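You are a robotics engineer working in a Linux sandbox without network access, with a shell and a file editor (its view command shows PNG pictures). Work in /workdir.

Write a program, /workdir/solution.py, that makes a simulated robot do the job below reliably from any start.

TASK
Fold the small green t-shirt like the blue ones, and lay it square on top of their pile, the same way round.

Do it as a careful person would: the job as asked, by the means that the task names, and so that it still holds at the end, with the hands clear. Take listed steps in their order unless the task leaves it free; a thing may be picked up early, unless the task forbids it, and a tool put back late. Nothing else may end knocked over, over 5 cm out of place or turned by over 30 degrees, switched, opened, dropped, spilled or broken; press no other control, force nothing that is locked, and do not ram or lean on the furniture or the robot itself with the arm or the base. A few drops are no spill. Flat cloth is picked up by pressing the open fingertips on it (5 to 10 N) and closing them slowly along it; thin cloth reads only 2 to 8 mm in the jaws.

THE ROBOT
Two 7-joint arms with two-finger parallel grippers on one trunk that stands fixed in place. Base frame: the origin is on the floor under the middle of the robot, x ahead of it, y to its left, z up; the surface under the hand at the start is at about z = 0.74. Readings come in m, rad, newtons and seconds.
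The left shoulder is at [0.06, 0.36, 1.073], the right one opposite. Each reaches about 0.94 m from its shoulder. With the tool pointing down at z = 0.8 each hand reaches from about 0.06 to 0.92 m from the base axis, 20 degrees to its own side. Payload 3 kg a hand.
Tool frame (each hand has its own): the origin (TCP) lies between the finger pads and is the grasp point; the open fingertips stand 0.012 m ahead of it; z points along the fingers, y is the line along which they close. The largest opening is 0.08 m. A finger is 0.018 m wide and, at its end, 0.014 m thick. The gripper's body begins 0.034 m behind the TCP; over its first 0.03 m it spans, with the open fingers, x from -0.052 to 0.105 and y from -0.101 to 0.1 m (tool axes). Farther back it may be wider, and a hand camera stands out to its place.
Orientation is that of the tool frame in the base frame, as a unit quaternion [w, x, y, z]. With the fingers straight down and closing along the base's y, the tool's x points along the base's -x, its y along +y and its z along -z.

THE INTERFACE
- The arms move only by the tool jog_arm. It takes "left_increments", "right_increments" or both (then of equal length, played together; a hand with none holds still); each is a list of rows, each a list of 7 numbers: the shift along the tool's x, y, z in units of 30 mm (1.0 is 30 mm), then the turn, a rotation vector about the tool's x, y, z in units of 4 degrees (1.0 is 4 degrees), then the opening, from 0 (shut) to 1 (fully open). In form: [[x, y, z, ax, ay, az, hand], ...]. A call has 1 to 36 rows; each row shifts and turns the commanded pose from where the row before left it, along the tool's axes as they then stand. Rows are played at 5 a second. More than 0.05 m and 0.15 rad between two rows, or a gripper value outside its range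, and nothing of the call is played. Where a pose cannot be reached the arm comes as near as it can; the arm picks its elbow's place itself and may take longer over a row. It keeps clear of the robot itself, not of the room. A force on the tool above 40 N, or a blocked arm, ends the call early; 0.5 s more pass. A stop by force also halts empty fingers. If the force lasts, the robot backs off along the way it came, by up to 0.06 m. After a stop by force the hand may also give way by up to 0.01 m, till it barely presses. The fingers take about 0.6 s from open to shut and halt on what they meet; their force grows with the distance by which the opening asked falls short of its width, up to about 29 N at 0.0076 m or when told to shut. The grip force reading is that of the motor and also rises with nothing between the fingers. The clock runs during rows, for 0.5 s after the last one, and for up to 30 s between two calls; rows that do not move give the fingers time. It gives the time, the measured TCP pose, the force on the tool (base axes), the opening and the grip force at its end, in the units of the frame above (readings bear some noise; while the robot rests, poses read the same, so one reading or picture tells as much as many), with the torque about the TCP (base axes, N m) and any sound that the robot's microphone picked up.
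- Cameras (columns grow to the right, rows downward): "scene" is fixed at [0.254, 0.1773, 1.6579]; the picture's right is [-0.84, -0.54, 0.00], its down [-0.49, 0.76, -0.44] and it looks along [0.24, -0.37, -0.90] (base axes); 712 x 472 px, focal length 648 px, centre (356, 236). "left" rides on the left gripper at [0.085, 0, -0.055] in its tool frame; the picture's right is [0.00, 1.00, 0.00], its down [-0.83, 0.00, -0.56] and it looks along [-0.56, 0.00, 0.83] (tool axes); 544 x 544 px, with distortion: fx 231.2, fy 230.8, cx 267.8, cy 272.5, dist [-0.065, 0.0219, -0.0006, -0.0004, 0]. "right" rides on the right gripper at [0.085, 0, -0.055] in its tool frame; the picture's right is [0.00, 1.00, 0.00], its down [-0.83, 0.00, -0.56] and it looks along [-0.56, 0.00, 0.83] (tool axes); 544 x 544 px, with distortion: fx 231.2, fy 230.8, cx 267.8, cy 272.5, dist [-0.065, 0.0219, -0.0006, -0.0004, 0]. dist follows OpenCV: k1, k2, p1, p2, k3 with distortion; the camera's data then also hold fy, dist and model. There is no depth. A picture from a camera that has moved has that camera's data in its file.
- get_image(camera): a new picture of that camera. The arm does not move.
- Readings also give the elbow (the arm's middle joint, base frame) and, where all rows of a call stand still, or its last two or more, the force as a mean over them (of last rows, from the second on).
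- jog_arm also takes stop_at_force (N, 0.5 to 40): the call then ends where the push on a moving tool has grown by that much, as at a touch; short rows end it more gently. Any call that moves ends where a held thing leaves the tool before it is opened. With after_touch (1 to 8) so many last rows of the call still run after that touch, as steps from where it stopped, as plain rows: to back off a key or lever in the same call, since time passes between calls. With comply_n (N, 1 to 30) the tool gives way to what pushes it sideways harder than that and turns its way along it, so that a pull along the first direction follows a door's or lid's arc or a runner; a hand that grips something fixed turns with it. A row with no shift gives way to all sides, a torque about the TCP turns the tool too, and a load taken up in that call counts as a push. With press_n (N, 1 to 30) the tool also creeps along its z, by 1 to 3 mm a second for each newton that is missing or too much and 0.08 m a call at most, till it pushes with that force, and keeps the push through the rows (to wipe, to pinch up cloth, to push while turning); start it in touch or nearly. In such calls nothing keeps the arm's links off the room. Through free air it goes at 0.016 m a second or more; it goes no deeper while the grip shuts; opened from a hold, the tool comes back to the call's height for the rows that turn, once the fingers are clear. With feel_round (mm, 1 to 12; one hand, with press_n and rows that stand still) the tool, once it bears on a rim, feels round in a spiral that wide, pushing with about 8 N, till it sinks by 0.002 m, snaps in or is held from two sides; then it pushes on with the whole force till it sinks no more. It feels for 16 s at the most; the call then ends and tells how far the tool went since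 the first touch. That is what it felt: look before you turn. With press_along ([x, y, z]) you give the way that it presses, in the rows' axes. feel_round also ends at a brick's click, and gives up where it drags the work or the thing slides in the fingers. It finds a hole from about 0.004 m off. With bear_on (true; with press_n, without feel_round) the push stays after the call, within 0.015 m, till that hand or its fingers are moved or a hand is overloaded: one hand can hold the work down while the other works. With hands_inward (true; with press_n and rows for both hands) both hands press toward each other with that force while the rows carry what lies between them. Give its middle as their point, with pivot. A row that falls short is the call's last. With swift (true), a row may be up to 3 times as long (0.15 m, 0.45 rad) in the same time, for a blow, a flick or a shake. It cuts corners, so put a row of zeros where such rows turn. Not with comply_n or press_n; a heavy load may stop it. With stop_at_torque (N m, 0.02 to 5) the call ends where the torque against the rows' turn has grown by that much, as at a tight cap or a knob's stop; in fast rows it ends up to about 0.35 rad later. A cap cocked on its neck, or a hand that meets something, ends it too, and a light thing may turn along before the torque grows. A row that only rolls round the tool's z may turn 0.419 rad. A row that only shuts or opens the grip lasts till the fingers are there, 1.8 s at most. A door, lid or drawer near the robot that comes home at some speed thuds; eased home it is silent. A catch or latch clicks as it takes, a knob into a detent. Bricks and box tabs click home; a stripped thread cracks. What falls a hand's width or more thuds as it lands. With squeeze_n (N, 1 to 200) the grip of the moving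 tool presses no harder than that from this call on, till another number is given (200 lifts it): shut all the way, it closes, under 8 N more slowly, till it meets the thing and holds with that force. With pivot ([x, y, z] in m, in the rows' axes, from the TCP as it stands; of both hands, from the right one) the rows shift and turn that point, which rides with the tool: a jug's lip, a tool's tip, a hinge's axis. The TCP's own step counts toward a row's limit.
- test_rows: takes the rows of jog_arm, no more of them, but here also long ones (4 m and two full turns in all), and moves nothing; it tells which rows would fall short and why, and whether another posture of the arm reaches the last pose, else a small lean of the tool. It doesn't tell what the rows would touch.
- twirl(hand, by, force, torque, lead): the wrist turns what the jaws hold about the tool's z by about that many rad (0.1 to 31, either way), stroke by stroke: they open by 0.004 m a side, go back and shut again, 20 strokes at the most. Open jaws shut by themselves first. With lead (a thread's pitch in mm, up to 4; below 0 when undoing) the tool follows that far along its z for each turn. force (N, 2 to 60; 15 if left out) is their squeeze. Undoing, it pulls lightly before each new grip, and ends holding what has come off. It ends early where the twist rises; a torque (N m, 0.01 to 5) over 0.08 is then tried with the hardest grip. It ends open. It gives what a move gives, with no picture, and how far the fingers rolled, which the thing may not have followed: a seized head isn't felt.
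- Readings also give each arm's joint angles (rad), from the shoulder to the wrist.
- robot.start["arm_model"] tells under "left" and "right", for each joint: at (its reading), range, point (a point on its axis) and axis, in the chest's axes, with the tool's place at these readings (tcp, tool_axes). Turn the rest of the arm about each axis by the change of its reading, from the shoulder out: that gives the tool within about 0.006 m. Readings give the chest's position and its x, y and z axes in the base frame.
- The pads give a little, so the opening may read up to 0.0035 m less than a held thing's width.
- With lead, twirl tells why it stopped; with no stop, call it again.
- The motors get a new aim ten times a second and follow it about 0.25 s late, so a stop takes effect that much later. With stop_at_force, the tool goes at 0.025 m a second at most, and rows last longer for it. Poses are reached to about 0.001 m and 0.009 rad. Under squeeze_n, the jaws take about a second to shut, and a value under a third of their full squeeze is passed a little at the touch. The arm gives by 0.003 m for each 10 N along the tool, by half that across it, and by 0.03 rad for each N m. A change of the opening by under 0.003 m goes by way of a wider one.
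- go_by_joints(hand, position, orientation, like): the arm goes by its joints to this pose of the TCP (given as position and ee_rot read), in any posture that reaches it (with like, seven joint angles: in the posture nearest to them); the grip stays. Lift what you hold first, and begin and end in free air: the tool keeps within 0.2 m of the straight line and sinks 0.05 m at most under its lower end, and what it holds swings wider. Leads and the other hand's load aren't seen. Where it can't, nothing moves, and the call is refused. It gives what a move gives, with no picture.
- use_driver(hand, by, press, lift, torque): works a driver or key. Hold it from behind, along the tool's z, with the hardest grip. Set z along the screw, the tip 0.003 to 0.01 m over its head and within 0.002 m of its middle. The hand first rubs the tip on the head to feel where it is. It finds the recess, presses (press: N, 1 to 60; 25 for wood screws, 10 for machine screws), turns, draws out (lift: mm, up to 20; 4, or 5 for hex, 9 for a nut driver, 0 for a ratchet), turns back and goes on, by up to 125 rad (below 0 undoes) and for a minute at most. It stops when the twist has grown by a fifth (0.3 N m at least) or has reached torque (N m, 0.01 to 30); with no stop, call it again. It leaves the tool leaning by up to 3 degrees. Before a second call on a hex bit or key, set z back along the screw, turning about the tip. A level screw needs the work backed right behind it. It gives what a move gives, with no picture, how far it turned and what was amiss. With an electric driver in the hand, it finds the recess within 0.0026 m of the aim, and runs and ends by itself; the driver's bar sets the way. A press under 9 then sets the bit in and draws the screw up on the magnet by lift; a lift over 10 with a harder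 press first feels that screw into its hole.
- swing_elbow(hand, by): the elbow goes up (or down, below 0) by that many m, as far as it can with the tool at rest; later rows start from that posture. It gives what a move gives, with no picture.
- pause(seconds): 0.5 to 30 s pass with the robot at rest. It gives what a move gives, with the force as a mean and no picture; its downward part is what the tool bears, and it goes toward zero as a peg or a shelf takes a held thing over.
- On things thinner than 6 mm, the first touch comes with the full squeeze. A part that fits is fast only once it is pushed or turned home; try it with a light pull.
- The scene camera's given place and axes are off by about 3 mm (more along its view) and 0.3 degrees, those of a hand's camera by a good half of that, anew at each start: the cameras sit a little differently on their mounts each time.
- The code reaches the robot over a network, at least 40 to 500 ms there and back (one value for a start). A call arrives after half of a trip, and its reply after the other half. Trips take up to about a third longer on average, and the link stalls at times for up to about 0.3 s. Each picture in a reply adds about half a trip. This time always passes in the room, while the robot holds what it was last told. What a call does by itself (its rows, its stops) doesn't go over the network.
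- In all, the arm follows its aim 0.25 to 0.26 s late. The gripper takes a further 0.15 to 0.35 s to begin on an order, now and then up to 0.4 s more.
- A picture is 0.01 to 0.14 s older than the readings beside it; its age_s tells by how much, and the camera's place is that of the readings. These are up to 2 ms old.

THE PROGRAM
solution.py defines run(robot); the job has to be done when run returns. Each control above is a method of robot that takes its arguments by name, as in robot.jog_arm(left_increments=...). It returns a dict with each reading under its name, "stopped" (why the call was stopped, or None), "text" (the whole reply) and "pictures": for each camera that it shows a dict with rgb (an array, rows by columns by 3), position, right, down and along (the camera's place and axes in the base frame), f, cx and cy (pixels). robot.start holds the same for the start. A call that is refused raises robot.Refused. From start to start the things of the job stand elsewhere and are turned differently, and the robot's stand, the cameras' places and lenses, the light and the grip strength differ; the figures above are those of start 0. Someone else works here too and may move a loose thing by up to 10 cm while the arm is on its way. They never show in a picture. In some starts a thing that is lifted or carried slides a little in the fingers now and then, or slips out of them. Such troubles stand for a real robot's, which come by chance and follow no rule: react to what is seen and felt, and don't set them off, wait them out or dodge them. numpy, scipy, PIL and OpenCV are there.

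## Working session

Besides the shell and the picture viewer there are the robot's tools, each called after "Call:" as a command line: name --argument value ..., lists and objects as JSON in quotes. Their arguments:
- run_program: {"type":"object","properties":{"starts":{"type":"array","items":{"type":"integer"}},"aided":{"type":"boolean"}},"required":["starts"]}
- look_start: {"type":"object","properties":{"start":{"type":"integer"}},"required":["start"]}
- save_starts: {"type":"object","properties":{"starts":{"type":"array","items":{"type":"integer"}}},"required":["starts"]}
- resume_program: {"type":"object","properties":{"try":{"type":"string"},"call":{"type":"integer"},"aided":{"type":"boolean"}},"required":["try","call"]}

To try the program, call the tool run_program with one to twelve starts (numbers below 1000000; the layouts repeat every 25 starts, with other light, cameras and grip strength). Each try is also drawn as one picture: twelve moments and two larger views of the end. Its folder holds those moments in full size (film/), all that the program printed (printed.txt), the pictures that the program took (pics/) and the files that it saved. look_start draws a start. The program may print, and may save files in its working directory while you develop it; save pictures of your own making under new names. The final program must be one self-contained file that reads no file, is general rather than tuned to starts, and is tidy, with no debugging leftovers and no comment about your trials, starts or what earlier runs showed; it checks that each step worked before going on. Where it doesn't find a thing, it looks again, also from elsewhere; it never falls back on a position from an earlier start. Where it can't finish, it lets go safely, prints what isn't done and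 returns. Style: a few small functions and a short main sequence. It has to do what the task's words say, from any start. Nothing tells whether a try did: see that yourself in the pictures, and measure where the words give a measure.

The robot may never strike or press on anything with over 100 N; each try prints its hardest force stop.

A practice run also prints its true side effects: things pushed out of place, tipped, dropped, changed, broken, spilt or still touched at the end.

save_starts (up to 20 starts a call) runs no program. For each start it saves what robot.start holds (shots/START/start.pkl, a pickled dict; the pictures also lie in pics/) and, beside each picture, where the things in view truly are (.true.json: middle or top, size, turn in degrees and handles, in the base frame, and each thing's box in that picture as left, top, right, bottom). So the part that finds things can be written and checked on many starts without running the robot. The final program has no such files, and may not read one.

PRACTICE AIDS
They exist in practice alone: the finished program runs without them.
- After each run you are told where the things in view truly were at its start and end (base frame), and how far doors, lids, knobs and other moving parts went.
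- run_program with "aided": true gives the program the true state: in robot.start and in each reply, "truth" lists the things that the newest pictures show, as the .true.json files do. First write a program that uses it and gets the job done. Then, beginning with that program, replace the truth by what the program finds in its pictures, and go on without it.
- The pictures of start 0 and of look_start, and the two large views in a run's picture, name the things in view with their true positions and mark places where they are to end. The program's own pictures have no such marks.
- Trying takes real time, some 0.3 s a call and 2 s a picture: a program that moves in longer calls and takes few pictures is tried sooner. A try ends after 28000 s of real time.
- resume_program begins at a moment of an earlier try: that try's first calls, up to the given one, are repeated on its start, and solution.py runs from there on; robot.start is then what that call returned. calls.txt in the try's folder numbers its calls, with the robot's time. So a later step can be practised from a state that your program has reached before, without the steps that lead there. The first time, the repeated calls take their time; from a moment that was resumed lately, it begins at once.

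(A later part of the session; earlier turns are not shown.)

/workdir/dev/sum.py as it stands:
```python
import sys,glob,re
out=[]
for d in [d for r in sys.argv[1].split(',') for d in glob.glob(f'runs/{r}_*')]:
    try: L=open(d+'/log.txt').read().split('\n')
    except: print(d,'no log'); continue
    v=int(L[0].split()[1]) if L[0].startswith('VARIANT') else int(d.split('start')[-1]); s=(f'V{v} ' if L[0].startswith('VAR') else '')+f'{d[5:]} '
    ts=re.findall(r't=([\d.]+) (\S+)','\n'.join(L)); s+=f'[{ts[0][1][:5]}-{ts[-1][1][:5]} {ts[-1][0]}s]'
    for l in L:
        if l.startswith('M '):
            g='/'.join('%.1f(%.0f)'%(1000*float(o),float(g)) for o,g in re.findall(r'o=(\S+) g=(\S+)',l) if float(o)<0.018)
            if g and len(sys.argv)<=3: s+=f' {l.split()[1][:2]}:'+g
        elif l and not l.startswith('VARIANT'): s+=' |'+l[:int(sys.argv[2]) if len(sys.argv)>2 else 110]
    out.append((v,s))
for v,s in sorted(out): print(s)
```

```bash
cd /workdir && python3 dev/sum.py 018 200; ls runs/018_start435; cat runs/018_start435/log.txt
```

```text
018_start426 [22:24-22:51 147.1s] |pile (0.531 -0.327 -24.6 0.217x0.175 h0.036) |shirt (0.499 0.054 -1.9) -0.004 pi:2.6(22)/2.8(21) tu:2.6(21)/2.5(21) |misfit 0.0010 |hover True [52, 8, 0] pi:2.6(21)/2.5(22) tu:2.6(22)/2.5(22) |misfit 0.0008 |strip (0.486 0.048 -2.1 0.443x0.177) |shirt (0.486 0.048 -2.1 0.443x0.177) 0.009 pi:2.6(22)/2.4(21) tu:2.6(22)/2.3(20) |packet (0.362 0.050 179.1 0.228x0.187) |pile (0.532 -0.327 -24.6 0.216x0.175 h0.036) |hover True [683, 316, 32] |pile (0.532 -0.327 -24.5 0.217x0.175 h0.036) |pushed (0.798 -0.440 -19.1 0.225x0.186) off [ 0.0692 -0.0029] 5.4 pi:3.2(32) dr:3.5(21) |final [ 0.0085 -0.0008] 2.3 0.229x0.188
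018_start427 [22:25-22:49 143.4s] |pile (0.431 -0.425 21.8 0.218x0.175 h0.032) |shirt (0.532 0.005 -3.9) -0.032 pi:3.9(21)/5.0(3) tu:3.9(21)/2.9(21) |misfit 0.0009 pi:5.4(3)/1.4(21) tu:5.5(3)/1.5(22) |misfit 0.0007 |strip (0.521 -0.003 -2.8 0.442x0.183) |shirt (0.521 -0.003 -2.8 0.442x0.183) -0.026 pi:2.1(21)/3.2(22) tu:2.0(21)/3.0(21) |packet (0.405 0.005 176.4 0.216x0.185) |pile (0.431 -0.425 21.9 0.216x0.175 h0.032) |hover True [80, 4, 0] |pile (0.431 -0.425 21.7 0.217x0.174 h0.034) |pushed (0.702 -0.321 23.7 0.218x0.185) off [ 0.0724 -0.0063] 1.9 pi:6.7(3) dr:3.7(21) |final [0.0038 0.0014] 2.0 0.216x0.183
018_start431 [22:24-22:50 131.5s] |pile (0.535 -0.317 10.1 0.216x0.173 h0.034) |shirt (0.498 0.071 -1.6) -0.003 pi:4.2(25)/2.3(26) tu:3.4(26)/2.1(24) |misfit 0.0008 pi:2.6(25)/2.3(24) tu:2.6(25)/2.1(25) |misfit 0.0009 |strip (0.487 0.069 -0.4 0.445x0.184) |shirt (0.487 0.069 -0.4 0.445x0.184) 0.008 pi:4.4(26)/3.0(26) tu:3.9(25)/2.8(26) |packet (0.360 0.069 181.1 0.227x0.187) |pile (0.535 -0.317 10.0 0.216x0.174 h0.032) |pile (0.534 -0.317 9.8 0.216x0.175 h0.030) |pushed (0.817 -0.268 10.1 0.217x0.183) off [ 0.0701 -0.    ] 0.2 pi:3.5(25) dr:3.4(26) |final [0.0099 0.0041] 3.0 0.222x0.182
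018_start433 [22:24-22:51 144.4s] |pile (0.408 -0.391 -3.1 0.216x0.174 h0.036) |shirt (0.531 0.048 15.8) 0.018 goal (0.531 0.008 9.8) -0.014 |shirt (0.528 0.010 11.1) -0.013 pi:3.5(29)/3.1(29) tu:3.6(29)/3.1(29) |misfit 0.0025 |hover True [148, 44, 0] pi:2.3(29)/2.3(30) tu:2.3(29)/2.3(29) |misfit 0.0008 |strip (0.524 0.009 11.8 0.442x0.183) |shirt (0.524 0.009 11.8 0.442x0.183) -0.015 pi:4.7(28)/2.2(29) tu:4.6(28)/2.1(29) |packet (0.407 -0.014 192.7 0.220x0.185) |pile (0.407 -0.391 -3.0 0.215x0.174 h0.036) |pile (0.407 -0.391 -3.3 0.216x0.174 h0.034) |pushed (0.695 -0.406 -0.5 0.220x0.183) off [ 0.0697 -0.0042] 2.8 pi:3.3(29) dr:3.2(29) |final [ 0.0052 -0.0017] 0.4 0.222x0.185
018_start435 [22:24-22:56 183.6s] |pile (0.662 -0.368 25.7 0.218x0.175 h0.034) |shirt (0.651 0.183 -12.2) 0.150 goal (0.631 0.063 -0.2) 0.076 |shirt (0.632 0.065 -0.6) 0.077 pi:3.1(25)/3.3(26) tu:3.0(25)/3.1(25) |NOTE turn_over:363 None ['left hand out of reach, approached as far as the arm can: row 6 (row 6: the arm would meet the other arm; short by 0.013 m and 0.0 rad)'] |misfit 0.0023 |hover True [184, 84, 24] pi:4.1(25)/3.2(25) tu:4.1(26)/3.2(25) |misfit 0.0008 |strip (0.627 0.062 0.5 0.439x0.181) |shirt (0.627 0.062 0.5 0.439x0.181) 0.073 goal (0.587 0.022 -5.5) 0.016 pi:2.2(25)/3.3(26) tu:2.4(24)/3.3(25) |FAIL turn_over:362 stopped in row 15 (left hand): the force on the tool passed its limit at 40 N (the readings are from after the stop); the commanded pose is now the measured one ['stopped in row 15  tu:2.5(24)/3.3(25) pi:2.2(25)/3.8(26) tu:2.2(25)/3.5(25) |packet (0.469 0.043 172.9 0.230x0.185) |pile (0.662 -0.367 25.6 0.217x0.174 h0.036) |hover True [628, 176, 0] |pile (0.662 -0.367 25.5 0.217x0.175 h0.034) |pushed (0.923 -0.243 29.7 0.225x0.189) off [ 0.0681 -0.0084] 4.1 pi:4.1(40) dr:4.1(26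) |final [0.0081 0.0061] 3.1 0.221x0.188
018_start436 [22:24-22:49 133.8s] |pile (0.530 -0.490 -5.3 0.217x0.175 h0.036) |shirt (0.533 -0.026 2.6) -0.035 pi:2.4(33)/3.2(33) tu:2.3(33)/3.2(33) |misfit 0.0009 |hover True [80, 16, 0] pi:2.3(33)/3.3(33) tu:2.4(32)/2.8(33) |misfit 0.0008 |strip (0.525 -0.028 4.9 0.445x0.174) |shirt (0.525 -0.028 4.9 0.445x0.174) -0.031 pi:4.0(28)/3.4(26) tu:3.3(28)/3.1(26) |packet (0.402 -0.040 185.0 0.221x0.182) |pile (0.530 -0.490 -5.6 0.216x0.174 h0.038) |pile (0.529 -0.490 -5.6 0.217x0.175 h0.036) |pushed (0.820 -0.519 -5.0 0.222x0.180) off [ 0.0729 -0.0024] 0.6 pi:3.2(27) dr:3.2(27) |final [0.0074 0.0063] 3.0 0.223x0.177
018_start438 [22:24-22:52 151.4s] |pile (0.517 -0.428 -13.8 0.216x0.174 h0.034) |shirt (0.491 0.003 -6.1) 0.003 pi:2.5(29)/2.8(29) tu:2.5(29)/2.8(29) |misfit 0.0007 |hover True [68, 20, 0] pi:2.7(22)/1.7(25) tu:2.7(23)/1.7(25) |misfit 0.0013 |strip (0.477 0.000 -2.5 0.445x0.174) |shirt (0.477 0.000 -2.5 0.445x0.174) 0.017 goal (0.517 0.000 -2.5) -0.023 pi:5.3(25)/2.9(28) tu:5.2(24)/2.8(28) |packet (0.388 0.008 178.2 0.224x0.182) |pile (0.517 -0.428 -13.6 0.215x0.173 h0.036) |hover True [612, 196, 44] |pile (0.517 -0.428 -13.5 0.215x0.173 h0.036) |pushed (0.798 -0.501 -12.9 0.219x0.184) off [ 0.0729 -0.0057] 0.7 pi:4.1(30) dr:4.1(29) |final [ 0.0068 -0.0031] -0.8 0.223x0.180
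018_start439 [22:24-22:52 148.7s] |pile (0.481 -0.434 -26.9 0.218x0.175 h0.034) |shirt (0.473 -0.003 1.8) 0.022 goal (0.513 -0.003 1.8) -0.018 |shirt (0.511 -0.003 2.0) -0.016 pi:2.2(24)/4.1(3) tu:2.3(24)/3.0(24) |misfit 0.0009 |hover True [99, 32, 0] pi:2.6(25)/3.5(7) tu:2.6(24)/3.5(7) |misfit 0.0008 |strip (0.498 -0.009 3.1 0.443x0.177) |shirt (0.498 -0.009 3.1 0.443x0.177) -0.004 pi:8.4(3)/3.0(24) tu:4.1(20)/3.0(24) |packet (0.368 -0.017 185.8 0.227x0.182) |pile (0.480 -0.433 -26.7 0.217x0.174 h0.036) |pile (0.480 -0.433 -26.9 0.218x0.175 h0.034) |pushed (0.743 -0.569 -25.5 0.221x0.177) off [ 0.0762 -0.0053] 1.4 pi:3.9(21) dr:3.4(21) |final [ 0.008  -0.0002] -0.9 0.226x0.176
018_start442 [22:25-22:50 153.6s] |pile (0.438 -0.497 -0.1 0.212x0.172 h0.034) |shirt (0.514 0.028 -11.3) -0.008 pi:2.2(28)/2.9(28) tu:2.3(28)/2.9(28) |misfit 0.0009 |hover True [84, 16, 0] pi:2.4(28)/1.6(28) tu:2.4(28)/1.6(28) |misfit 0.0007 |strip (0.502 0.028 -10.2 0.444x0.178) |shirt (0.502 0.028 -10.2 0.444x0.178) -0.011 pi:5.2(27)/5.2(27) tu:5.2(26)/4.5(26) |packet (0.378 0.049 171.6 0.226x0.183) |pile (0.437 -0.497 -0.3 0.210x0.172 h0.034) |pile (0.437 -0.497 -0.1 0.210x0.171 h0.034) |pushed (0.721 -0.499 1.5 0.219x0.179) off [ 0.0699 -0.0047] 1.7 pi:3.8(27) dr:3.8(27) |final [ 0.0063 -0.0004] 0.8 0.218x0.178
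018_start443 [22:25-22:52 151.3s] |pile (0.424 -0.459 -21.4 0.215x0.173 h0.032) |shirt (0.479 0.038 -1.1) 0.016 goal (0.519 0.038 -1.1) -0.024 |shirt (0.519 0.036 -1.2) -0.024 pi:2.5(25)/5.0(4) tu:2.3(25)/3.0(25) |misfit 0.0013 pi:5.4(5)/4.5(5) tu:5.3(5)/4.4(4) |misfit 0.0008 |strip (0.507 0.030 -0.1 0.434x0.180) |shirt (0.507 0.030 -0.1 0.434x0.180) -0.012 pi:2.1(26)/3.7(25) tu:2.0(25)/3.4(24) |packet (0.394 0.028 180.7 0.210x0.178) |pile (0.424 -0.459 -21.4 0.215x0.173 h0.032) |pile (0.424 -0.459 -21.4 0.216x0.173 h0.032) |pushed (0.700 -0.570 -21.4 0.215x0.177) off [ 0.0816 -0.0031] -0.1 pi:7.5(5) dr:3.8(25) |final [ 0.0034 -0.0074] -3.4 0.214x0.176
018_start446 [22:24-22:51 172.3s] |pile (0.550 -0.424 32.8 0.217x0.175 h0.034) |shirt (0.457 0.031 2.4) 0.037 goal (0.517 0.031 2.4) -0.023 |shirt (0.516 0.032 2.4) -0.021 pi:4.0(23)/2.5(23) tu:4.0(22)/2.5(23) |misfit 0.0008 |hover True [40, 4, 0] pi:2.6(22)/1.6(23) tu:2.4(22)/1.6(23) |misfit 0.0008 |strip (0.506 0.028 3.7 0.443x0.181) |shirt (0.506 0.028 3.7 0.443x0.181) -0.011 pi:5.1(23)/3.2(24) tu:5.1(23)/3.1(23) |packet (0.381 0.023 184.2 0.224x0.181) |pile (0.549 -0.424 33.0 0.215x0.174 h0.036) |hover True [384, 128, 0] |pile (0.549 -0.424 32.8 0.214x0.174 h0.036) |pushed (0.795 -0.271 34.7 0.221x0.182) off [ 0.072  -0.0074] 1.9 pi:4.1(35) dr:4.5(24) |final [0.0069 0.0022] 1.6 0.223x0.181
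018_start447 [22:25-22:51 129.6s] |pile (0.489 -0.509 -0.4 0.215x0.175 h0.034) |shirt (0.526 0.024 2.7) -0.028 pi:2.4(24)/2.0(25) tu:2.3(24)/2.0(26) |misfit 0.0008 pi:3.8(26)/3.2(25) tu:3.9(25)/3.2(25) |misfit 0.0008 |strip (0.516 0.018 3.9 0.444x0.177) |shirt (0.516 0.018 3.9 0.444x0.177) -0.022 pi:3.6(26)/3.0(26) tu:3.6(26)/2.8(25) |packet (0.393 0.011 184.0 0.221x0.182) |pile (0.490 -0.508 -0.6 0.216x0.175 h0.034) |pile (0.490 -0.508 -0.6 0.216x0.175 h0.034) |pushed (0.784 -0.513 0.2 0.220x0.179) off [ 0.0762 -0.0036] 0.8 pi:3.5(34) dr:3.6(25) |final [ 0.0032 -0.0068] -0.5 0.217x0.178
calls.txt
film
film.png
final.png
flat.png
log.txt
packet.png
pics
pile.png
printed.txt
pushed.png
side-1.png
side1.png
solution.py
strip.png
M look_with_right:250 t=2.4 22:24:55 | r [0.7074, -0.3127, 1.0713] F[-0.7, 0.9, -1.0] o=0.06 g=0.2 q=[0.115, 0.454, -0.063, 1.403, 0.045, 1.485, 0.049]
M look_with_right:250 t=3.8 22:24:58 | r [0.7069, -0.4344, 1.0722] F[1.1, 0.0, 0.3] o=0.06 g=0.0 q=[-0.014, 0.457, -0.12, 1.4, 0.024, 1.48, -0.133]
pile (0.662 -0.368 25.7 0.218x0.175 h0.034)
M look_with_both:243 t=9.1 22:25:07 | l [0.684, 0.328, 1.1121] F[0.4, 0.0, -0.3] o=0.0602 g=0.1 q=[-0.044, 0.358, 0.113, 1.447, -0.028, 1.539, 0.072] | r [0.6822, 0.0269, 1.1136] F[-1.4, 0.3, 0.5] o=0.06 g=0.1 q=[0.475, 0.714, 0.099, 0.904, 0.037, 1.581, 0.543]
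shirt (0.651 0.183 -12.2) 0.150 goal (0.631 0.063 -0.2) 0.076
M come_down:316 t=13.6 22:25:18 | l [0.6813, 0.2942, 0.8356] F[-0.1, -0.4, -0.2] o=0.08 g=0.0 q=[-0.012, 0.562, 0.12, 1.929, -0.105, 0.653, -0.038] | r [0.6327, 0.0695, 0.8336] F[-0.3, -0.8, -0.2] o=0.0799 g=0.1 q=[0.613, 0.806, 0.037, 1.485, -0.026, 0.852, 0.867]
M come_down:321 t=15.7 22:25:34 | l [0.6828, 0.2913, 0.7564] F[0.3, -0.1, 0.2] o=0.08 g=0.1 q=[0.009, 0.737, 0.099, 1.874, -0.127, 0.538, -0.028] | r [0.6337, 0.0684, 0.7582] F[-0.2, -0.1, 0.8] o=0.0799 g=0.0 q=[0.62, 0.951, 0.028, 1.44, -0.035, 0.749, 0.871]
M slide:337 t=18.8 22:26:49 | l [0.6389, 0.1779, 0.7546] F[0.4, 0.7, 4.2] o=0.08 g=0.1 q=[0.239, 0.698, 0.061, 1.958, -0.079, 0.485, 0.354] | r [0.6376, -0.0516, 0.7546] F[0.6, 0.8, 4.1] o=0.0799 g=0.1 q=[0.435, 0.799, 0.058, 1.752, -0.075, 0.588, 0.543]
M let_go:328 t=20.5 22:27:14 | l [0.6382, 0.1762, 0.872] F[-0.5, -0.4, -0.9] o=0.08 g=0.1 q=[0.225, 0.447, 0.084, 2.007, -0.052, 0.689, 0.339] | r [0.6367, -0.0533, 0.8715] F[0.0, 0.4, -0.7] o=0.0799 g=0.0 q=[0.426, 0.564, 0.068, 1.806, -0.061, 0.775, 0.536]
M look_with_both:243 t=22.7 22:27:16 | l [0.6748, 0.2149, 1.1153] F[-0.4, 0.2, -0.2] o=0.0598 g=0.1 q=[0.154, 0.379, 0.082, 1.407, 0.012, 1.553, 0.232] | r [0.6746, -0.0866, 1.1148] F[0.0, -0.4, 0.5] o=0.06 g=0.1 q=[0.33, 0.539, 0.093, 1.164, 0.037, 1.625, 0.412]
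shirt (0.632 0.065 -0.6) 0.077
M fold_side:435 t=25.8 22:27:25 | l [0.4316, 0.1441, 0.9688] F[-0.1, 0.0, 0.3] o=0.0598 g=0.1 q=[0.297, -0.206, 0.234, 2.588, 0.066, 0.752, 0.469] | r [0.7314, -0.1369, 0.9713] F[-0.1, 0.4, 0.6] o=0.06 g=0.0 q=[0.288, 0.585, 0.044, 1.489, -0.031, 1.068, 0.349]
M come_down:316 t=28.4 22:27:28 | l [0.4352, -0.0759, 0.8377] F[0.4, 0.8, -0.7] o=0.0331 g=0.0 q=[0.552, 0.473, 0.307, 2.101, -0.264, 0.627, 1.037] | r [0.7299, -0.1718, 0.8332] F[1.0, 0.3, -0.9] o=0.033 g=0.1 q=[0.229, 0.744, 0.047, 1.604, -0.002, 0.785, 0.276]
M come_down:321 t=31.3 22:27:56 | l [0.437, -0.0804, 0.7583] F[-0.6, 0.1, 0.8] o=0.0331 g=0.1 q=[0.621, 0.66, 0.225, 2.039, -0.351, 0.504, 1.098] | r [0.7325, -0.1755, 0.7592] F[0.1, -0.2, -0.5] o=0.033 g=0.1 q=[0.225, 0.894, 0.044, 1.552, -0.003, 0.689, 0.267]
M pinch:348 t=35.0 22:29:21 | l [0.4377, -0.0813, 0.7544] F[-0.3, -0.4, 8.0] o=0.0031 g=24.9 q=[0.621, 0.672, 0.225, 2.032, -0.351, 0.496, 1.094] | r [0.7332, -0.1747, 0.7545] F[-0.4, 1.2, 6.7] o=0.0033 g=25.5 q=[0.229, 0.906, 0.042, 1.543, -0.005, 0.682, 0.271]
M turn_over:362 t=38.6 22:30:44 | l [0.4372, -0.012, 0.7867] F[-0.1, -0.7, 0.2] o=0.003 g=24.9 q=[0.508, 0.496, 0.243, 2.244, -0.316, 0.457, 1.004] | r [0.7324, 0.0671, 0.7848] F[0.9, -0.8, -0.4] o=0.0031 g=25.4 q=[0.368, 1.271, 0.401, 0.829, -0.401, 1.068, 0.691]
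M turn_over:363 t=41.7 22:31:36 | l [0.4379, 0.026, 0.8575] F[-0.2, -0.3, 0.7] o=0.0501 g=0.0 q=[1.491, 0.34, -0.726, 2.363, 0.379, 0.571, 0.456] | r [0.736, 0.1085, 0.8711] F[1.7, 0.1, -0.3] o=0.0499 g=0.1 q=[0.384, 1.18, 0.475, 0.819, -0.466, 1.087, 0.754]
NOTE turn_over:363 None ['left hand out of reach, approached as far as the arm can: row 6 (row 6: the arm would meet the other arm; short by 0.013 m and 0.0 rad)']
M fold_side:437 t=43.4 22:31:38 | l [0.4315, 0.2194, 0.9301] F[-0.2, 0.5, 0.0] o=0.0501 g=0.1 q=[1.283, -0.34, -0.979, 2.698, -0.454, 0.689, 0.679] | r [0.7285, -0.066, 0.9317] F[-0.5, -0.4, 0.2] o=0.0499 g=0.0 q=[0.026, 0.778, 0.531, 1.384, -0.407, 1.08, 0.628]
M look_with_both:243 t=45.5 22:31:40 | l [0.6756, 0.2104, 1.1124] F[0.3, -0.7, -0.4] o=0.0601 g=0.1 q=[0.949, 0.578, -1.0, 1.388, 0.473, 1.632, -0.038] | r [0.6744, -0.0839, 1.1119] F[0.3, -0.4, -0.3] o=0.0598 g=0.0 q=[0.01, 0.611, 0.593, 1.155, -0.222, 1.641, 0.552]
misfit 0.0023
M fold_side:435 t=49.0 22:31:48 | r [0.4305, -0.0239, 0.9727] F[-0.1, 0.7, 0.1] o=0.0598 g=0.1 q=[-0.058, -0.009, 0.794, 2.351, 0.005, 0.799, 0.752] | l [0.7331, 0.2542, 0.9717] F[0.6, -1.3, 1.3] o=0.0601 g=0.1 q=[0.874, 0.723, -0.923, 1.592, 0.623, 1.148, -0.211]
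M come_down:316 t=51.2 22:31:51 | r [0.4388, 0.2048, 0.8348] F[0.6, -0.3, -0.3] o=0.0327 g=0.0 q=[0.504, 0.815, 0.571, 1.623, -0.552, 0.899, 1.311] | l [0.7375, 0.2891, 0.8353] F[1.1, 0.5, -0.2] o=0.0331 g=0.0 q=[0.749, 0.909, -0.792, 1.63, 0.805, 0.944, -0.361]
M come_down:321 t=53.3 22:32:03 | r [0.4397, 0.2057, 0.7577] F[-0.2, 0.0, -0.6] o=0.0327 g=0.1 q=[0.552, 0.96, 0.508, 1.573, -0.625, 0.799, 1.356] | l [0.7347, 0.2918, 0.7585] F[-0.6, 0.0, 0.1] o=0.0331 g=0.1 q=[0.675, 1.028, -0.689, 1.587, 0.862, 0.855, -0.393]
hover True [184, 84, 24]
M pinch:348 t=56.7 22:33:19 | r [0.4398, 0.2058, 0.7545] F[-0.2, 0.3, 6.4] o=0.0041 g=25.2 q=[0.555, 0.965, 0.503, 1.571, -0.628, 0.789, 1.356] | l [0.7352, 0.2912, 0.754] F[-0.6, -0.5, 7.7] o=0.0032 g=24.7 q=[0.667, 1.033, -0.677, 1.583, 0.867, 0.845, -0.4]
M turn_over:362 t=60.2 22:34:41 | r [0.4371, 0.1142, 0.7872] F[0.5, 0.3, 0.9] o=0.0041 g=25.7 q=[0.379, 0.724, 0.531, 1.929, -0.6, 0.686, 1.309] | l [0.7301, 0.0394, 0.7852] F[-0.3, -0.3, -0.3] o=0.0032 g=24.6 q=[0.752, 1.045, -0.44, 1.283, 0.518, 0.915, 0.175]
M turn_over:363 t=63.3 22:35:36 | r [0.4377, 0.0725, 0.8702] F[-0.4, -0.1, 0.0] o=0.0499 g=0.0 q=[0.195, 0.485, 0.672, 2.094, -0.48, 0.738, 1.194] | l [0.7289, 0.002, 0.868] F[0.3, -0.3, 0.4] o=0.0496 g=0.1 q=[0.183, 0.955, 0.457, 1.218, -0.396, 1.042, 0.648]
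M fold_side:437 t=64.9 22:35:39 | r [0.4268, -0.0934, 0.9315] F[0.6, -0.1, 0.4] o=0.0499 g=0.0 q=[-0.166, -0.075, 0.799, 2.539, 0.099, 0.653, 0.572] | l [0.7334, 0.1806, 0.9321] F[0.3, -1.1, 0.4] o=0.0496 g=0.1 q=[-0.133, 0.658, 0.487, 1.562, -0.342, 1.014, 0.431]
M look_with_both:243 t=67.0 22:35:40 | l [0.672, 0.2023, 1.1137] F[-0.9, 0.7, -0.2] o=0.0595 g=0.0 q=[-0.185, 0.415, 0.538, 1.422, -0.148, 1.543, 0.354] | r [0.6734, -0.0995, 1.1096] F[0.2, -0.8, 0.6] o=0.0598 g=0.0 q=[-0.072, 0.59, 0.663, 1.22, -0.25, 1.614, 0.552]
misfit 0.0008
strip (0.627 0.062 0.5 0.439x0.181)
shirt (0.627 0.062 0.5 0.439x0.181) 0.073 goal (0.587 0.022 -5.5) 0.016
M fold_in_half:460 t=71.3 22:35:51 | l [0.7451, 0.2103, 0.9714] F[-0.6, 0.3, -0.2] o=0.0595 g=0.2 q=[-0.166, 0.62, 0.485, 1.511, -0.309, 1.089, 0.387] | r [0.4771, -0.089, 0.9742] F[0.3, -0.7, 0.3] o=0.0598 g=0.1 q=[-0.199, -0.023, 0.773, 2.358, 0.024, 0.801, 0.546]
M come_down:316 t=73.0 22:35:54 | l [0.7485, 0.0631, 0.8399] F[0.4, -0.7, -0.4] o=0.0798 g=0.2 q=[0.126, 0.963, 0.408, 1.258, -0.398, 1.0, 0.604] | r [0.4773, 0.059, 0.8368] F[0.5, -0.4, -0.3] o=0.0796 g=0.2 q=[0.176, 0.588, 0.616, 2.037, -0.536, 0.681, 1.133]
M come_down:321 t=74.9 22:36:09 | l [0.7457, 0.0624, 0.7641] F[0.6, -0.4, 0.9] o=0.0798 g=0.0 q=[0.14, 1.1, 0.394, 1.218, -0.447, 0.909, 0.623] | r [0.4779, 0.0622, 0.7664] F[-0.4, -0.9, -0.4] o=0.0796 g=0.1 q=[0.271, 0.738, 0.501, 1.983, -0.632, 0.581, 1.194]
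M slide:337 t=77.4 22:37:06 | l [0.7067, 0.011, 0.7589] F[0.3, 0.3, 4.2] o=0.0798 g=0.2 q=[0.202, 1.065, 0.401, 1.307, -0.476, 0.857, 0.634] | r [0.4385, 0.0366, 0.7571] F[0.3, 0.6, 4.2] o=0.0796 g=0.1 q=[0.293, 0.66, 0.454, 2.15, -0.648, 0.461, 1.353]
M let_go:328 t=79.2 22:37:31 | l [0.7057, 0.0111, 0.8762] F[0.5, 0.2, -0.2] o=0.0798 g=0.1 q=[0.168, 0.852, 0.449, 1.375, -0.405, 1.0, 0.606] | r [0.4376, 0.036, 0.8746] F[0.9, -0.8, -0.2] o=0.0796 g=0.0 q=[0.136, 0.384, 0.661, 2.222, -0.391, 0.644, 1.178]
M fold_in_half:462 t=80.6 22:37:33 | l [0.7204, 0.1596, 0.9718] F[0.6, -0.4, 0.1] o=0.0798 g=0.1 q=[-0.119, 0.586, 0.51, 1.573, -0.307, 1.066, 0.372] | r [0.4221, -0.1112, 0.9751] F[0.1, -1.0, -0.2] o=0.0796 g=0.0 q=[-0.091, -0.239, 0.7, 2.548, 0.218, 0.784, 0.536]
M look_with_both:243 t=82.9 22:37:35 | l [0.6304, 0.1721, 1.1113] F[-0.1, 0.1, 0.2] o=0.0596 g=0.0 q=[-0.182, 0.298, 0.559, 1.59, -0.086, 1.484, 0.387] | r [0.6314, -0.1284, 1.1084] F[0.0, -0.7, -0.4] o=0.0596 g=0.1 q=[-0.157, 0.379, 0.635, 1.513, -0.136, 1.508, 0.482]
M come_down:316 t=86.8 22:37:44 | l [0.7909, 0.0771, 0.8422] F[-0.7, 0.1, -0.9] o=0.0353 g=0.0 q=[0.061, 1.215, 0.627, 0.857, -0.548, 1.244, -1.143] | r [0.7795, -0.0693, 0.8401] F[-0.1, 0.3, -0.9] o=0.0358 g=0.0 q=[0.044, 1.175, 0.632, 0.949, -0.543, 1.206, -0.918]
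M come_down:321 t=88.9 22:37:59 | l [0.79, 0.0757, 0.762] F[-0.8, -0.7, 1.1] o=0.0353 g=0.1 q=[0.084, 1.332, 0.581, 0.84, -0.564, 1.107, -1.138] | r [0.7773, -0.0694, 0.764] F[0.2, -0.2, 0.5] o=0.0358 g=0.0 q=[0.072, 1.3, 0.59, 0.901, -0.553, 1.112, -0.939]
M pinch:348 t=92.5 22:39:24 | l [0.7903, 0.0747, 0.7563] F[-2.4, -0.8, 5.8] o=0.0022 g=25.0 q=[0.096, 1.354, 0.576, 0.808, -0.56, 1.114, -1.143] | r [0.7778, -0.069, 0.7564] F[-1.6, 1.2, 6.8] o=0.0033 g=25.5 q=[0.079, 1.316, 0.583, 0.888, -0.553, 1.1, -0.937]
M turn_over:362 t=96.0 22:43:00 | l [0.4724, 0.1076, 0.8595] F[-0.4, -1.2, 0.0] o=0.0024 g=24.2 q=[-0.426, 0.351, 0.913, 2.414, -0.36, 0.588, -0.89] | r [0.4598, -0.0398, 0.8604] F[1.6, 0.0, 0.0] o=0.0033 g=25.2 q=[-0.274, 0.429, 0.894, 2.328, -0.424, 0.606, -0.534]
FAIL turn_over:362 stopped in row 15 (left hand): the force on the tool passed its limit at 40 N (the readings are from after the stop); the commanded pose is now the measured one ['stopped in row 15 (left hand): the force on the tool passed its limit at 40 N (the readings are from after the stop); the commanded pose is now the measured one']
M turn_over:366 t=98.8 22:44:56 | l [0.7898, 0.0754, 0.7831] F[-0.8, -1.0, -0.5] o=0.0025 g=24.5 q=[0.105, 1.295, 0.545, 0.829, -0.506, 1.157, -1.159] | r [0.7778, -0.0693, 0.7805] F[0.6, 0.8, -0.6] o=0.0033 g=25.3 q=[0.086, 1.253, 0.553, 0.927, -0.515, 1.117, -0.935]
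M let_go:328 t=101.5 22:45:31 | l [0.7874, 0.0756, 0.9025] F[-0.2, 0.2, 0.0] o=0.0506 g=0.0 q=[0.072, 1.089, 0.578, 0.906, -0.459, 1.288, -1.148] | r [0.778, -0.0701, 0.903] F[0.9, 0.2, -0.2] o=0.0498 g=0.0 q=[0.035, 1.072, 0.635, 0.972, -0.503, 1.276, -0.923]
M look_with_both:243 t=105.2 22:45:36 | l [0.5694, 0.1798, 1.1098] F[-0.2, -0.1, -0.1] o=0.0605 g=0.0 q=[-0.202, 0.079, 0.539, 1.85, 0.023, 1.41, 0.333] | r [0.5697, -0.1207, 1.1109] F[0.2, 0.3, 0.5] o=0.0596 g=0.0 q=[-0.148, 0.159, 0.599, 1.765, 0.003, 1.424, 0.452]
M come_down:316 t=111.2 22:45:48 | l [0.8011, 0.0667, 0.8403] F[-0.3, 0.0, 0.5] o=0.0356 g=0.1 q=[0.099, 1.236, 0.586, 0.808, -0.515, 1.201, -1.173] | r [0.7852, -0.07, 0.8397] F[0.5, -0.3, -1.4] o=0.0357 g=0.0 q=[0.091, 1.216, 0.593, 0.836, -0.499, 1.265, -0.939]
M come_down:321 t=113.4 22:46:07 | l [0.8001, 0.067, 0.7655] F[0.2, -0.5, -0.1] o=0.0356 g=0.1 q=[0.108, 1.339, 0.552, 0.817, -0.532, 1.054, -1.173] | r [0.7869, -0.0665, 0.7639] F[-0.3, 0.3, 0.7] o=0.0357 g=0.1 q=[0.103, 1.33, 0.562, 0.831, -0.513, 1.11, -0.955]
M pinch:348 t=117.0 22:47:49 | l [0.801, 0.0654, 0.757] F[-1.4, -0.1, 7.6] o=0.0022 g=24.8 q=[0.119, 1.367, 0.548, 0.782, -0.527, 1.051, -1.178] | r [0.7876, -0.0658, 0.7563] F[-0.8, -1.5, 7.4] o=0.0038 g=25.6 q=[0.108, 1.346, 0.555, 0.82, -0.513, 1.093, -0.955]
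M turn_over:362 t=121.1 22:49:44 | l [0.4128, 0.1105, 0.7859] F[-0.1, -0.5, 1.1] o=0.0022 g=24.7 q=[-0.18, 0.429, 0.656, 2.536, -0.525, 0.375, -0.742] | r [0.3981, -0.0255, 0.7889] F[0.2, 0.1, -0.1] o=0.0035 g=24.8 q=[-0.01, 0.506, 0.667, 2.416, -0.541, 0.408, -0.356]
M turn_over:363 t=123.1 22:50:44 | l [0.377, 0.1176, 0.8686] F[0.9, 1.0, 0.1] o=0.0501 g=0.0 q=[-0.677, -0.024, 1.328, 2.693, 0.244, 0.517, -1.248] | r [0.3615, -0.0202, 0.8691] F[0.1, 1.6, -0.6] o=0.0498 g=0.1 q=[-0.302, 0.244, 1.075, 2.539, -0.223, 0.517, -0.501]
M look_with_both:243 t=126.4 22:50:56 | l [0.5838, 0.1765, 1.1126] F[-0.6, -0.1, 0.8] o=0.06 g=0.1 q=[-1.644, -0.393, 1.78, 1.766, 0.403, 1.513, 0.045] | r [0.5836, -0.1194, 1.1131] F[-0.1, 0.3, -0.3] o=0.0599 g=0.1 q=[-0.396, 0.26, 0.895, 1.705, -0.11, 1.445, 0.524]
packet (0.469 0.043 172.9 0.230x0.185)
M lay_on_pile:524 t=129.0 22:51:03 | l [0.4909, 0.4009, 1.112] F[0.4, 0.1, 0.0] o=0.06 g=0.1 q=[-1.155, -0.457, 0.934, 2.196, 0.305, 1.438, -0.382]
M look_with_right:250 t=130.8 22:51:05 | r [0.5091, 0.1045, 1.0715] F[-0.8, 0.1, -0.7] o=0.0599 g=0.0 q=[0.063, 0.569, 0.916, 1.489, -0.291, 1.422, 0.99]
M look_with_right:250 t=132.1 22:51:09 | r [0.5111, -0.0183, 1.071] F[0.8, -0.3, -0.1] o=0.0599 g=0.0 q=[-0.293, 0.248, 0.979, 1.855, -0.073, 1.299, 0.709]
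M look_with_right:250 t=134.9 22:51:14 | r [0.7047, -0.3077, 1.0739] F[0.1, 0.9, 1.2] o=0.0599 g=0.1 q=[-0.485, 0.557, 0.756, 1.4, -0.328, 1.529, 0.281]
M look_with_right:250 t=136.4 22:51:17 | r [0.7047, -0.4292, 1.0706] F[0.3, -0.9, -0.6] o=0.0599 g=0.1 q=[-0.614, 0.539, 0.686, 1.403, -0.325, 1.517, 0.084]
pile (0.662 -0.367 25.6 0.217x0.174 h0.036)
M slide_round:484 t=140.6 22:51:24 | r [0.5314, 0.0322, 0.9518] F[0.4, 0.4, 0.9] o=0.0599 g=0.1 q=[-0.232, 0.592, 1.038, 1.915, -0.614, 1.0, -0.428]
M come_down:316 t=143.4 22:51:26 | r [0.5341, 0.0301, 0.8437] F[0.2, -0.8, -0.1] o=0.0799 g=0.0 q=[-0.264, 0.925, 1.059, 1.901, -1.005, 0.972, -1.738]
M come_down:321 t=144.9 22:51:38 | r [0.5342, 0.0311, 0.7673] F[0.4, -0.7, 1.0] o=0.0799 g=0.6 q=[-0.171, 1.035, 0.922, 1.854, -1.098, 0.871, -1.695]
hover True [628, 176, 0]
M slide:337 t=154.6 22:53:45 | r [0.871, -0.2671, 0.7642] F[-0.8, -0.2, 2.2] o=0.0799 g=0.1 q=[-0.105, 1.328, 0.452, 0.833, -0.536, 0.906, -0.105]
M let_go:328 t=156.4 22:53:58 | r [0.8691, -0.2682, 0.8794] F[0.1, 0.1, -1.4] o=0.0799 g=0.1 q=[-0.148, 1.087, 0.476, 0.984, -0.492, 1.002, -0.098]
M look_with_right:250 t=158.7 22:54:00 | r [0.7173, -0.1782, 1.0734] F[0.1, 1.3, 0.5] o=0.0598 g=0.1 q=[-0.237, 0.372, 0.599, 1.679, -0.318, 0.997, 0.468]
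M look_with_right:250 t=160.0 22:54:02 | r [0.7205, -0.3012, 1.072] F[1.2, 0.3, 0.3] o=0.0598 g=0.0 q=[-0.412, 0.291, 0.555, 1.784, -0.206, 0.934, 0.215]
M look_with_right:250 t=161.8 22:54:05 | r [0.7047, -0.3075, 1.0729] F[-0.7, -0.5, 0.0] o=0.0598 g=0.0 q=[-0.356, 0.503, 0.567, 1.412, -0.227, 1.501, 0.216]
M look_with_right:250 t=163.2 22:54:07 | r [0.7054, -0.4248, 1.0716] F[-0.7, 0.7, 0.0] o=0.0598 g=0.0 q=[-0.473, 0.497, 0.496, 1.4, -0.229, 1.504, 0.035]
pile (0.662 -0.367 25.5 0.217x0.175 h0.034)
pushed (0.923 -0.243 29.7 0.225x0.189) off [ 0.0681 -0.0084] 4.1
M come_down:316 t=168.2 22:54:12 | r [0.829, -0.298, 0.8463] F[-0.1, 0.0, 0.2] o=0.0368 g=0.1 q=[-0.319, 1.136, 0.707, 1.066, -0.703, 1.162, -1.738]
M come_down:321 t=169.8 22:54:18 | r [0.8301, -0.2968, 0.7692] F[0.7, -0.3, -0.2] o=0.0368 g=0.0 q=[-0.269, 1.272, 0.649, 0.986, -0.719, 1.08, -1.745]
M pinch_fold:497 t=172.6 22:54:49 | r [0.8472, -0.2878, 0.7561] F[0.6, -1.1, 9.0] o=0.0041 g=40.5 q=[-0.18, 1.393, 0.637, 0.757, -0.696, 1.134, -1.801]
M draw_onto_pile:512 t=176.8 22:55:43 | r [0.5807, -0.4063, 0.8217] F[0.5, -0.1, -0.5] o=0.0041 g=25.9 q=[-0.93, 0.546, 0.789, 2.267, -0.717, 0.597, -1.613]
M draw_onto_pile:515 t=178.6 22:55:58 | r [0.5622, -0.4137, 0.9047] F[0.2, 0.1, -1.2] o=0.0403 g=0.1 q=[-1.192, 0.297, 1.068, 2.361, -0.421, 0.679, -1.826]
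M look_with_right:250 t=182.2 22:56:01 | r [0.7128, -0.3046, 1.0741] F[-0.2, -0.3, 0.8] o=0.0601 g=0.0 q=[-0.417, 0.565, 0.681, 1.356, -0.3, 1.536, 0.267]
M look_with_right:250 t=183.6 22:56:03 | r [0.7091, -0.424, 1.071] F[-0.5, -0.4, 0.2] o=0.0601 g=0.2 q=[-0.581, 0.55, 0.661, 1.377, -0.318, 1.527, 0.08]
final [0.0081 0.0061] 3.1 0.221x0.188
```

```bash
cd /workdir && cat runs/018_start435/calls.txt | cut -c1-260 | sed -n 50,80p; cat runs/018_start435/printed.txt; ls runs/018_start435/film runs/018_start435/pics | head -80; cat dev/hooks.py
```

```text
50 82.9 s get_image
51 83.1 s get_image
52 86.8 s jog_arm
53 86.9 s get_image
54 87.0 s get_image
55 88.9 s jog_arm
56 92.5 s jog_arm
57 96.0 s jog_arm
58 98.8 s jog_arm
59 101.5 s jog_arm
60 105.2 s jog_arm
61 105.3 s get_image
62 105.5 s get_image
63 111.2 s jog_arm
64 111.3 s get_image
65 111.5 s get_image
66 113.4 s jog_arm
67 117.0 s jog_arm
68 121.1 s jog_arm
69 123.1 s jog_arm
70 126.4 s jog_arm
71 126.5 s get_image
72 126.6 s get_image
73 129.0 s jog_arm
74 130.8 s jog_arm
75 130.9 s get_image
76 132.1 s jog_arm
77 132.2 s get_image
78 134.9 s jog_arm
79 135.0 s get_image
80 136.4 s jog_arm
The green shirt lies folded on the pile.
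runs/018_start435/film:
00_0s.png
01_16s.png
02_35s.png
03_49s.png
04_63s.png
05_77s.png
06_96s.png
07_111s.png
08_129s.png
09_145s.png
10_173s.png
11_184s.png

runs/018_start435/pics:
000_left.json
000_left.png
000_right.json
000_right.png
000_scene.json
000_scene.png
002_right.json
002_right.png
004_right.json
004_right.png
007_left.json
007_left.png
008_right.json
008_right.png
010_left.json
010_left.png
011_right.json
011_right.png
018_left.json
018_left.png
019_right.json
019_right.png
023_left.json
023_left.png
024_right.json
024_right.png
033_left.json
033_left.png
034_right.json
034_right.png
038_right.json
038_right.png
039_left.json
039_left.png
048_left.json
048_left.png
049_right.json
049_right.png
053_left.json
053_left.png
054_right.json
054_right.png
062_left.json
062_left.png
063_right.json
063_right.png
065_left.json
065_left.png
066_right.json
066_right.png
076_left.json
076_left.png
077_right.json
077_right.png
080_left.json
080_left.png
081_right.json
081_right.png
088_left.json
088_left.png
089_right.json
089_right.png
093_right.json
093_right.png
095_right.json


import time, os, sys
LAST = {"n": 0}
def log(*words):
    with open("log.txt", "a") as f: print(*[np.round(w, 4) if isinstance(w, (float, np.ndarray)) else w for w in words], file=f)
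def variant(run):
    for k in range(100):
        try:
            os.close(os.open(f"/tmp/var_{run}_{k}", os.O_CREAT | os.O_EXCL)); return k
        except FileExistsError: pass
def caller():
    f = sys._getframe(2)
    while f.f_code.co_name in ("go", "move", "_logged_move", "<listcomp>"): f = f.f_back
    return f"{f.f_code.co_name}:{f.f_lineno}"
_move = Arms.move
def _logged_move(a, path, step=0.045, **o):
    if os.environ.get("DRY"):
        o.pop("press_n", None)
    ok = _move(a, path, step, **o); s = a.state
    log("M", caller(), "t=%.1f" % s["t"], time.strftime("%X"), *[f"| {h[0]} {s[h+'_position']} F{s[h+'_force']} o={s[h+'_opening']} g={s[h+'_grasp_force']} q={s[h+'_joint angles']}" for h in path[0]])
    notes = [l for l in s["text"].split("\n") if ("short" in l or "row" in l) and "allow" not in l]
    if not ok or notes: log("NOTE" if ok else "FAIL", caller(), s["stopped"], notes)
    return ok
Arms.move = _logged_move
_search = search
def search(*args):
    patch, LAST["pics"] = _search(*args); return patch, LAST["pics"]
def debug_view(name, pics, frame, height, half=0.3):
    a = half - (np.arange(int(2 * half / 0.001)) + 0.5) * 0.001
    xy = frame.world(np.stack(np.meshgrid(a, a, indexing="ij"), -1)); out = []
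    for pic in pics:
        col, row, seen = project(pic, xy, height)
        im = (255 * (cv2.remap(pic["rgb"], col, row, cv2.INTER_CUBIC) / 255.) ** 0.75).astype("u1")
        for k in range(-10, 11):
            p = int(round((half - k * 0.05) / 0.001))
            if 0 <= p < len(a): im[p, ::6] = im[::6, p] = (255, 255, 0) if k else (255, 0, 0)
        out.append(im)
    cv2.imwrite(name + ".png", np.hstack(out)[..., ::-1])
def fr(f): return "(%.3f %.3f %.1f" % (*f.origin, np.degrees(f.yaw)) + (" %.3fx%.3f" % (f.length, f.width) if f.length else "") + (" h%.3f" % f.height if f.height else "") + ")"
def true_pile(robot):
    t = max([t for t in robot.start['truth'] if 'blue' in t['name']], key=lambda t: t['centre'][2]); return Frame(t['centre'][:2], np.radians(t['yaw'] + 90))
def resumed(robot):
    robot.start.setdefault("chest position", [0, 0, 1.073])
    robot.start.setdefault("arm_model", {h: {"point": [[0.06, 0.36 * s, 0]]} for h, s in SIDE.items()})
    if "left_position" not in robot.start: robot.start.update(robot.pause(seconds=0.5))
    return Arms(robot)
def snap(a, name, cams=("left", "right")):
    cv2.imwrite(name + ".png", np.hstack([a.picture(h)["rgb"][:400, :544] for h in cams])[..., ::-1])
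def after(name, then):
    inner = globals()[name]
    def outer(*args, **kw):
        out = inner(*args, **kw); then(out, *args); return out
    globals()[name] = outer
_top_view = top_view
def top_view(*args):
    LAST["view"] = _top_view(*args); return LAST["view"]
def _cd(ok, a, hands, patch, h):
    mask, known = LAST["view"]; changed = (mask ^ patch) & known & ~ndimage.binary_erosion(patch, iterations=18)
    v = [int(1e6 * area(ndimage.binary_erosion(changed, iterations=k))) for k in (3, 4, 5)]
    if v[1] or not ok: log("hover", ok, v)
after("come_down", _cd)
after("find_pile", lambda p, *a: (log("pile", fr(p)), debug_view("pile", LAST["pics"], p, p.height, 0.15)))
after("better_place", lambda g, a, s, patch, p, give: (log("shirt", fr(s), "%.3f" % strain(a, s).max(), *(["goal", fr(g), "%.3f" % strain(a, g).max()] if g else [])), debug_view("flat" if give < 0.01 else "strip", LAST["pics"], s, 0.003)))
after("fold_side", lambda o, a, s, patch, side, hw: (debug_view(f"side{side}", LAST["pics"], o[0], 0.008), side > 0 and log("strip", fr(box(o[1], o[0].yaw)))))
after("fold_in_half", lambda p, *a: (log("packet", fr(p)), debug_view("packet", LAST["pics"], p, 0.015, 0.15)))
after("find_pile", lambda p, *a: LAST.update(pile=p))
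after("find_shirt", lambda p, *a: LAST.update(green=LAST["pics"], patch=p))
after("refit", lambda f, s, edge, patch: log("misfit %.4f" % np.abs(edge_distance(patch)(f.world(edge))).clip(0, 0.02).mean()))
_pf = pinch_fold
def pinch_fold(a, packet, patch, height):
    pile = LAST["pile"]
    log("pushed", fr(packet), "off", pile.local(packet.world([-packet.length / 2, 0])) - [pile.length / 2, 0], "%.1f" % np.degrees(wrap(packet.yaw - pile.yaw)))
    debug_view("pushed", LAST["green"], packet, height, 0.15)
    return _pf(a, packet, patch, height)
_lay = lay_on_pile
def lay_on_pile(a, packet, pile):
    try: _lay(a, packet, pile)
    except Unfinished as e: log("UNFINISHED", e); raise
    finally:
        pile = LAST["pile"]; top = box(LAST["patch"], pile.yaw)
        log("final", pile.local(top.origin), "%.1f" % np.degrees(wrap(top.yaw - pile.yaw)), "%.3fx%.3f" % (top.length, top.width))
        debug_view("final", LAST["green"], pile, pile.height + 0.015, 0.15)
```

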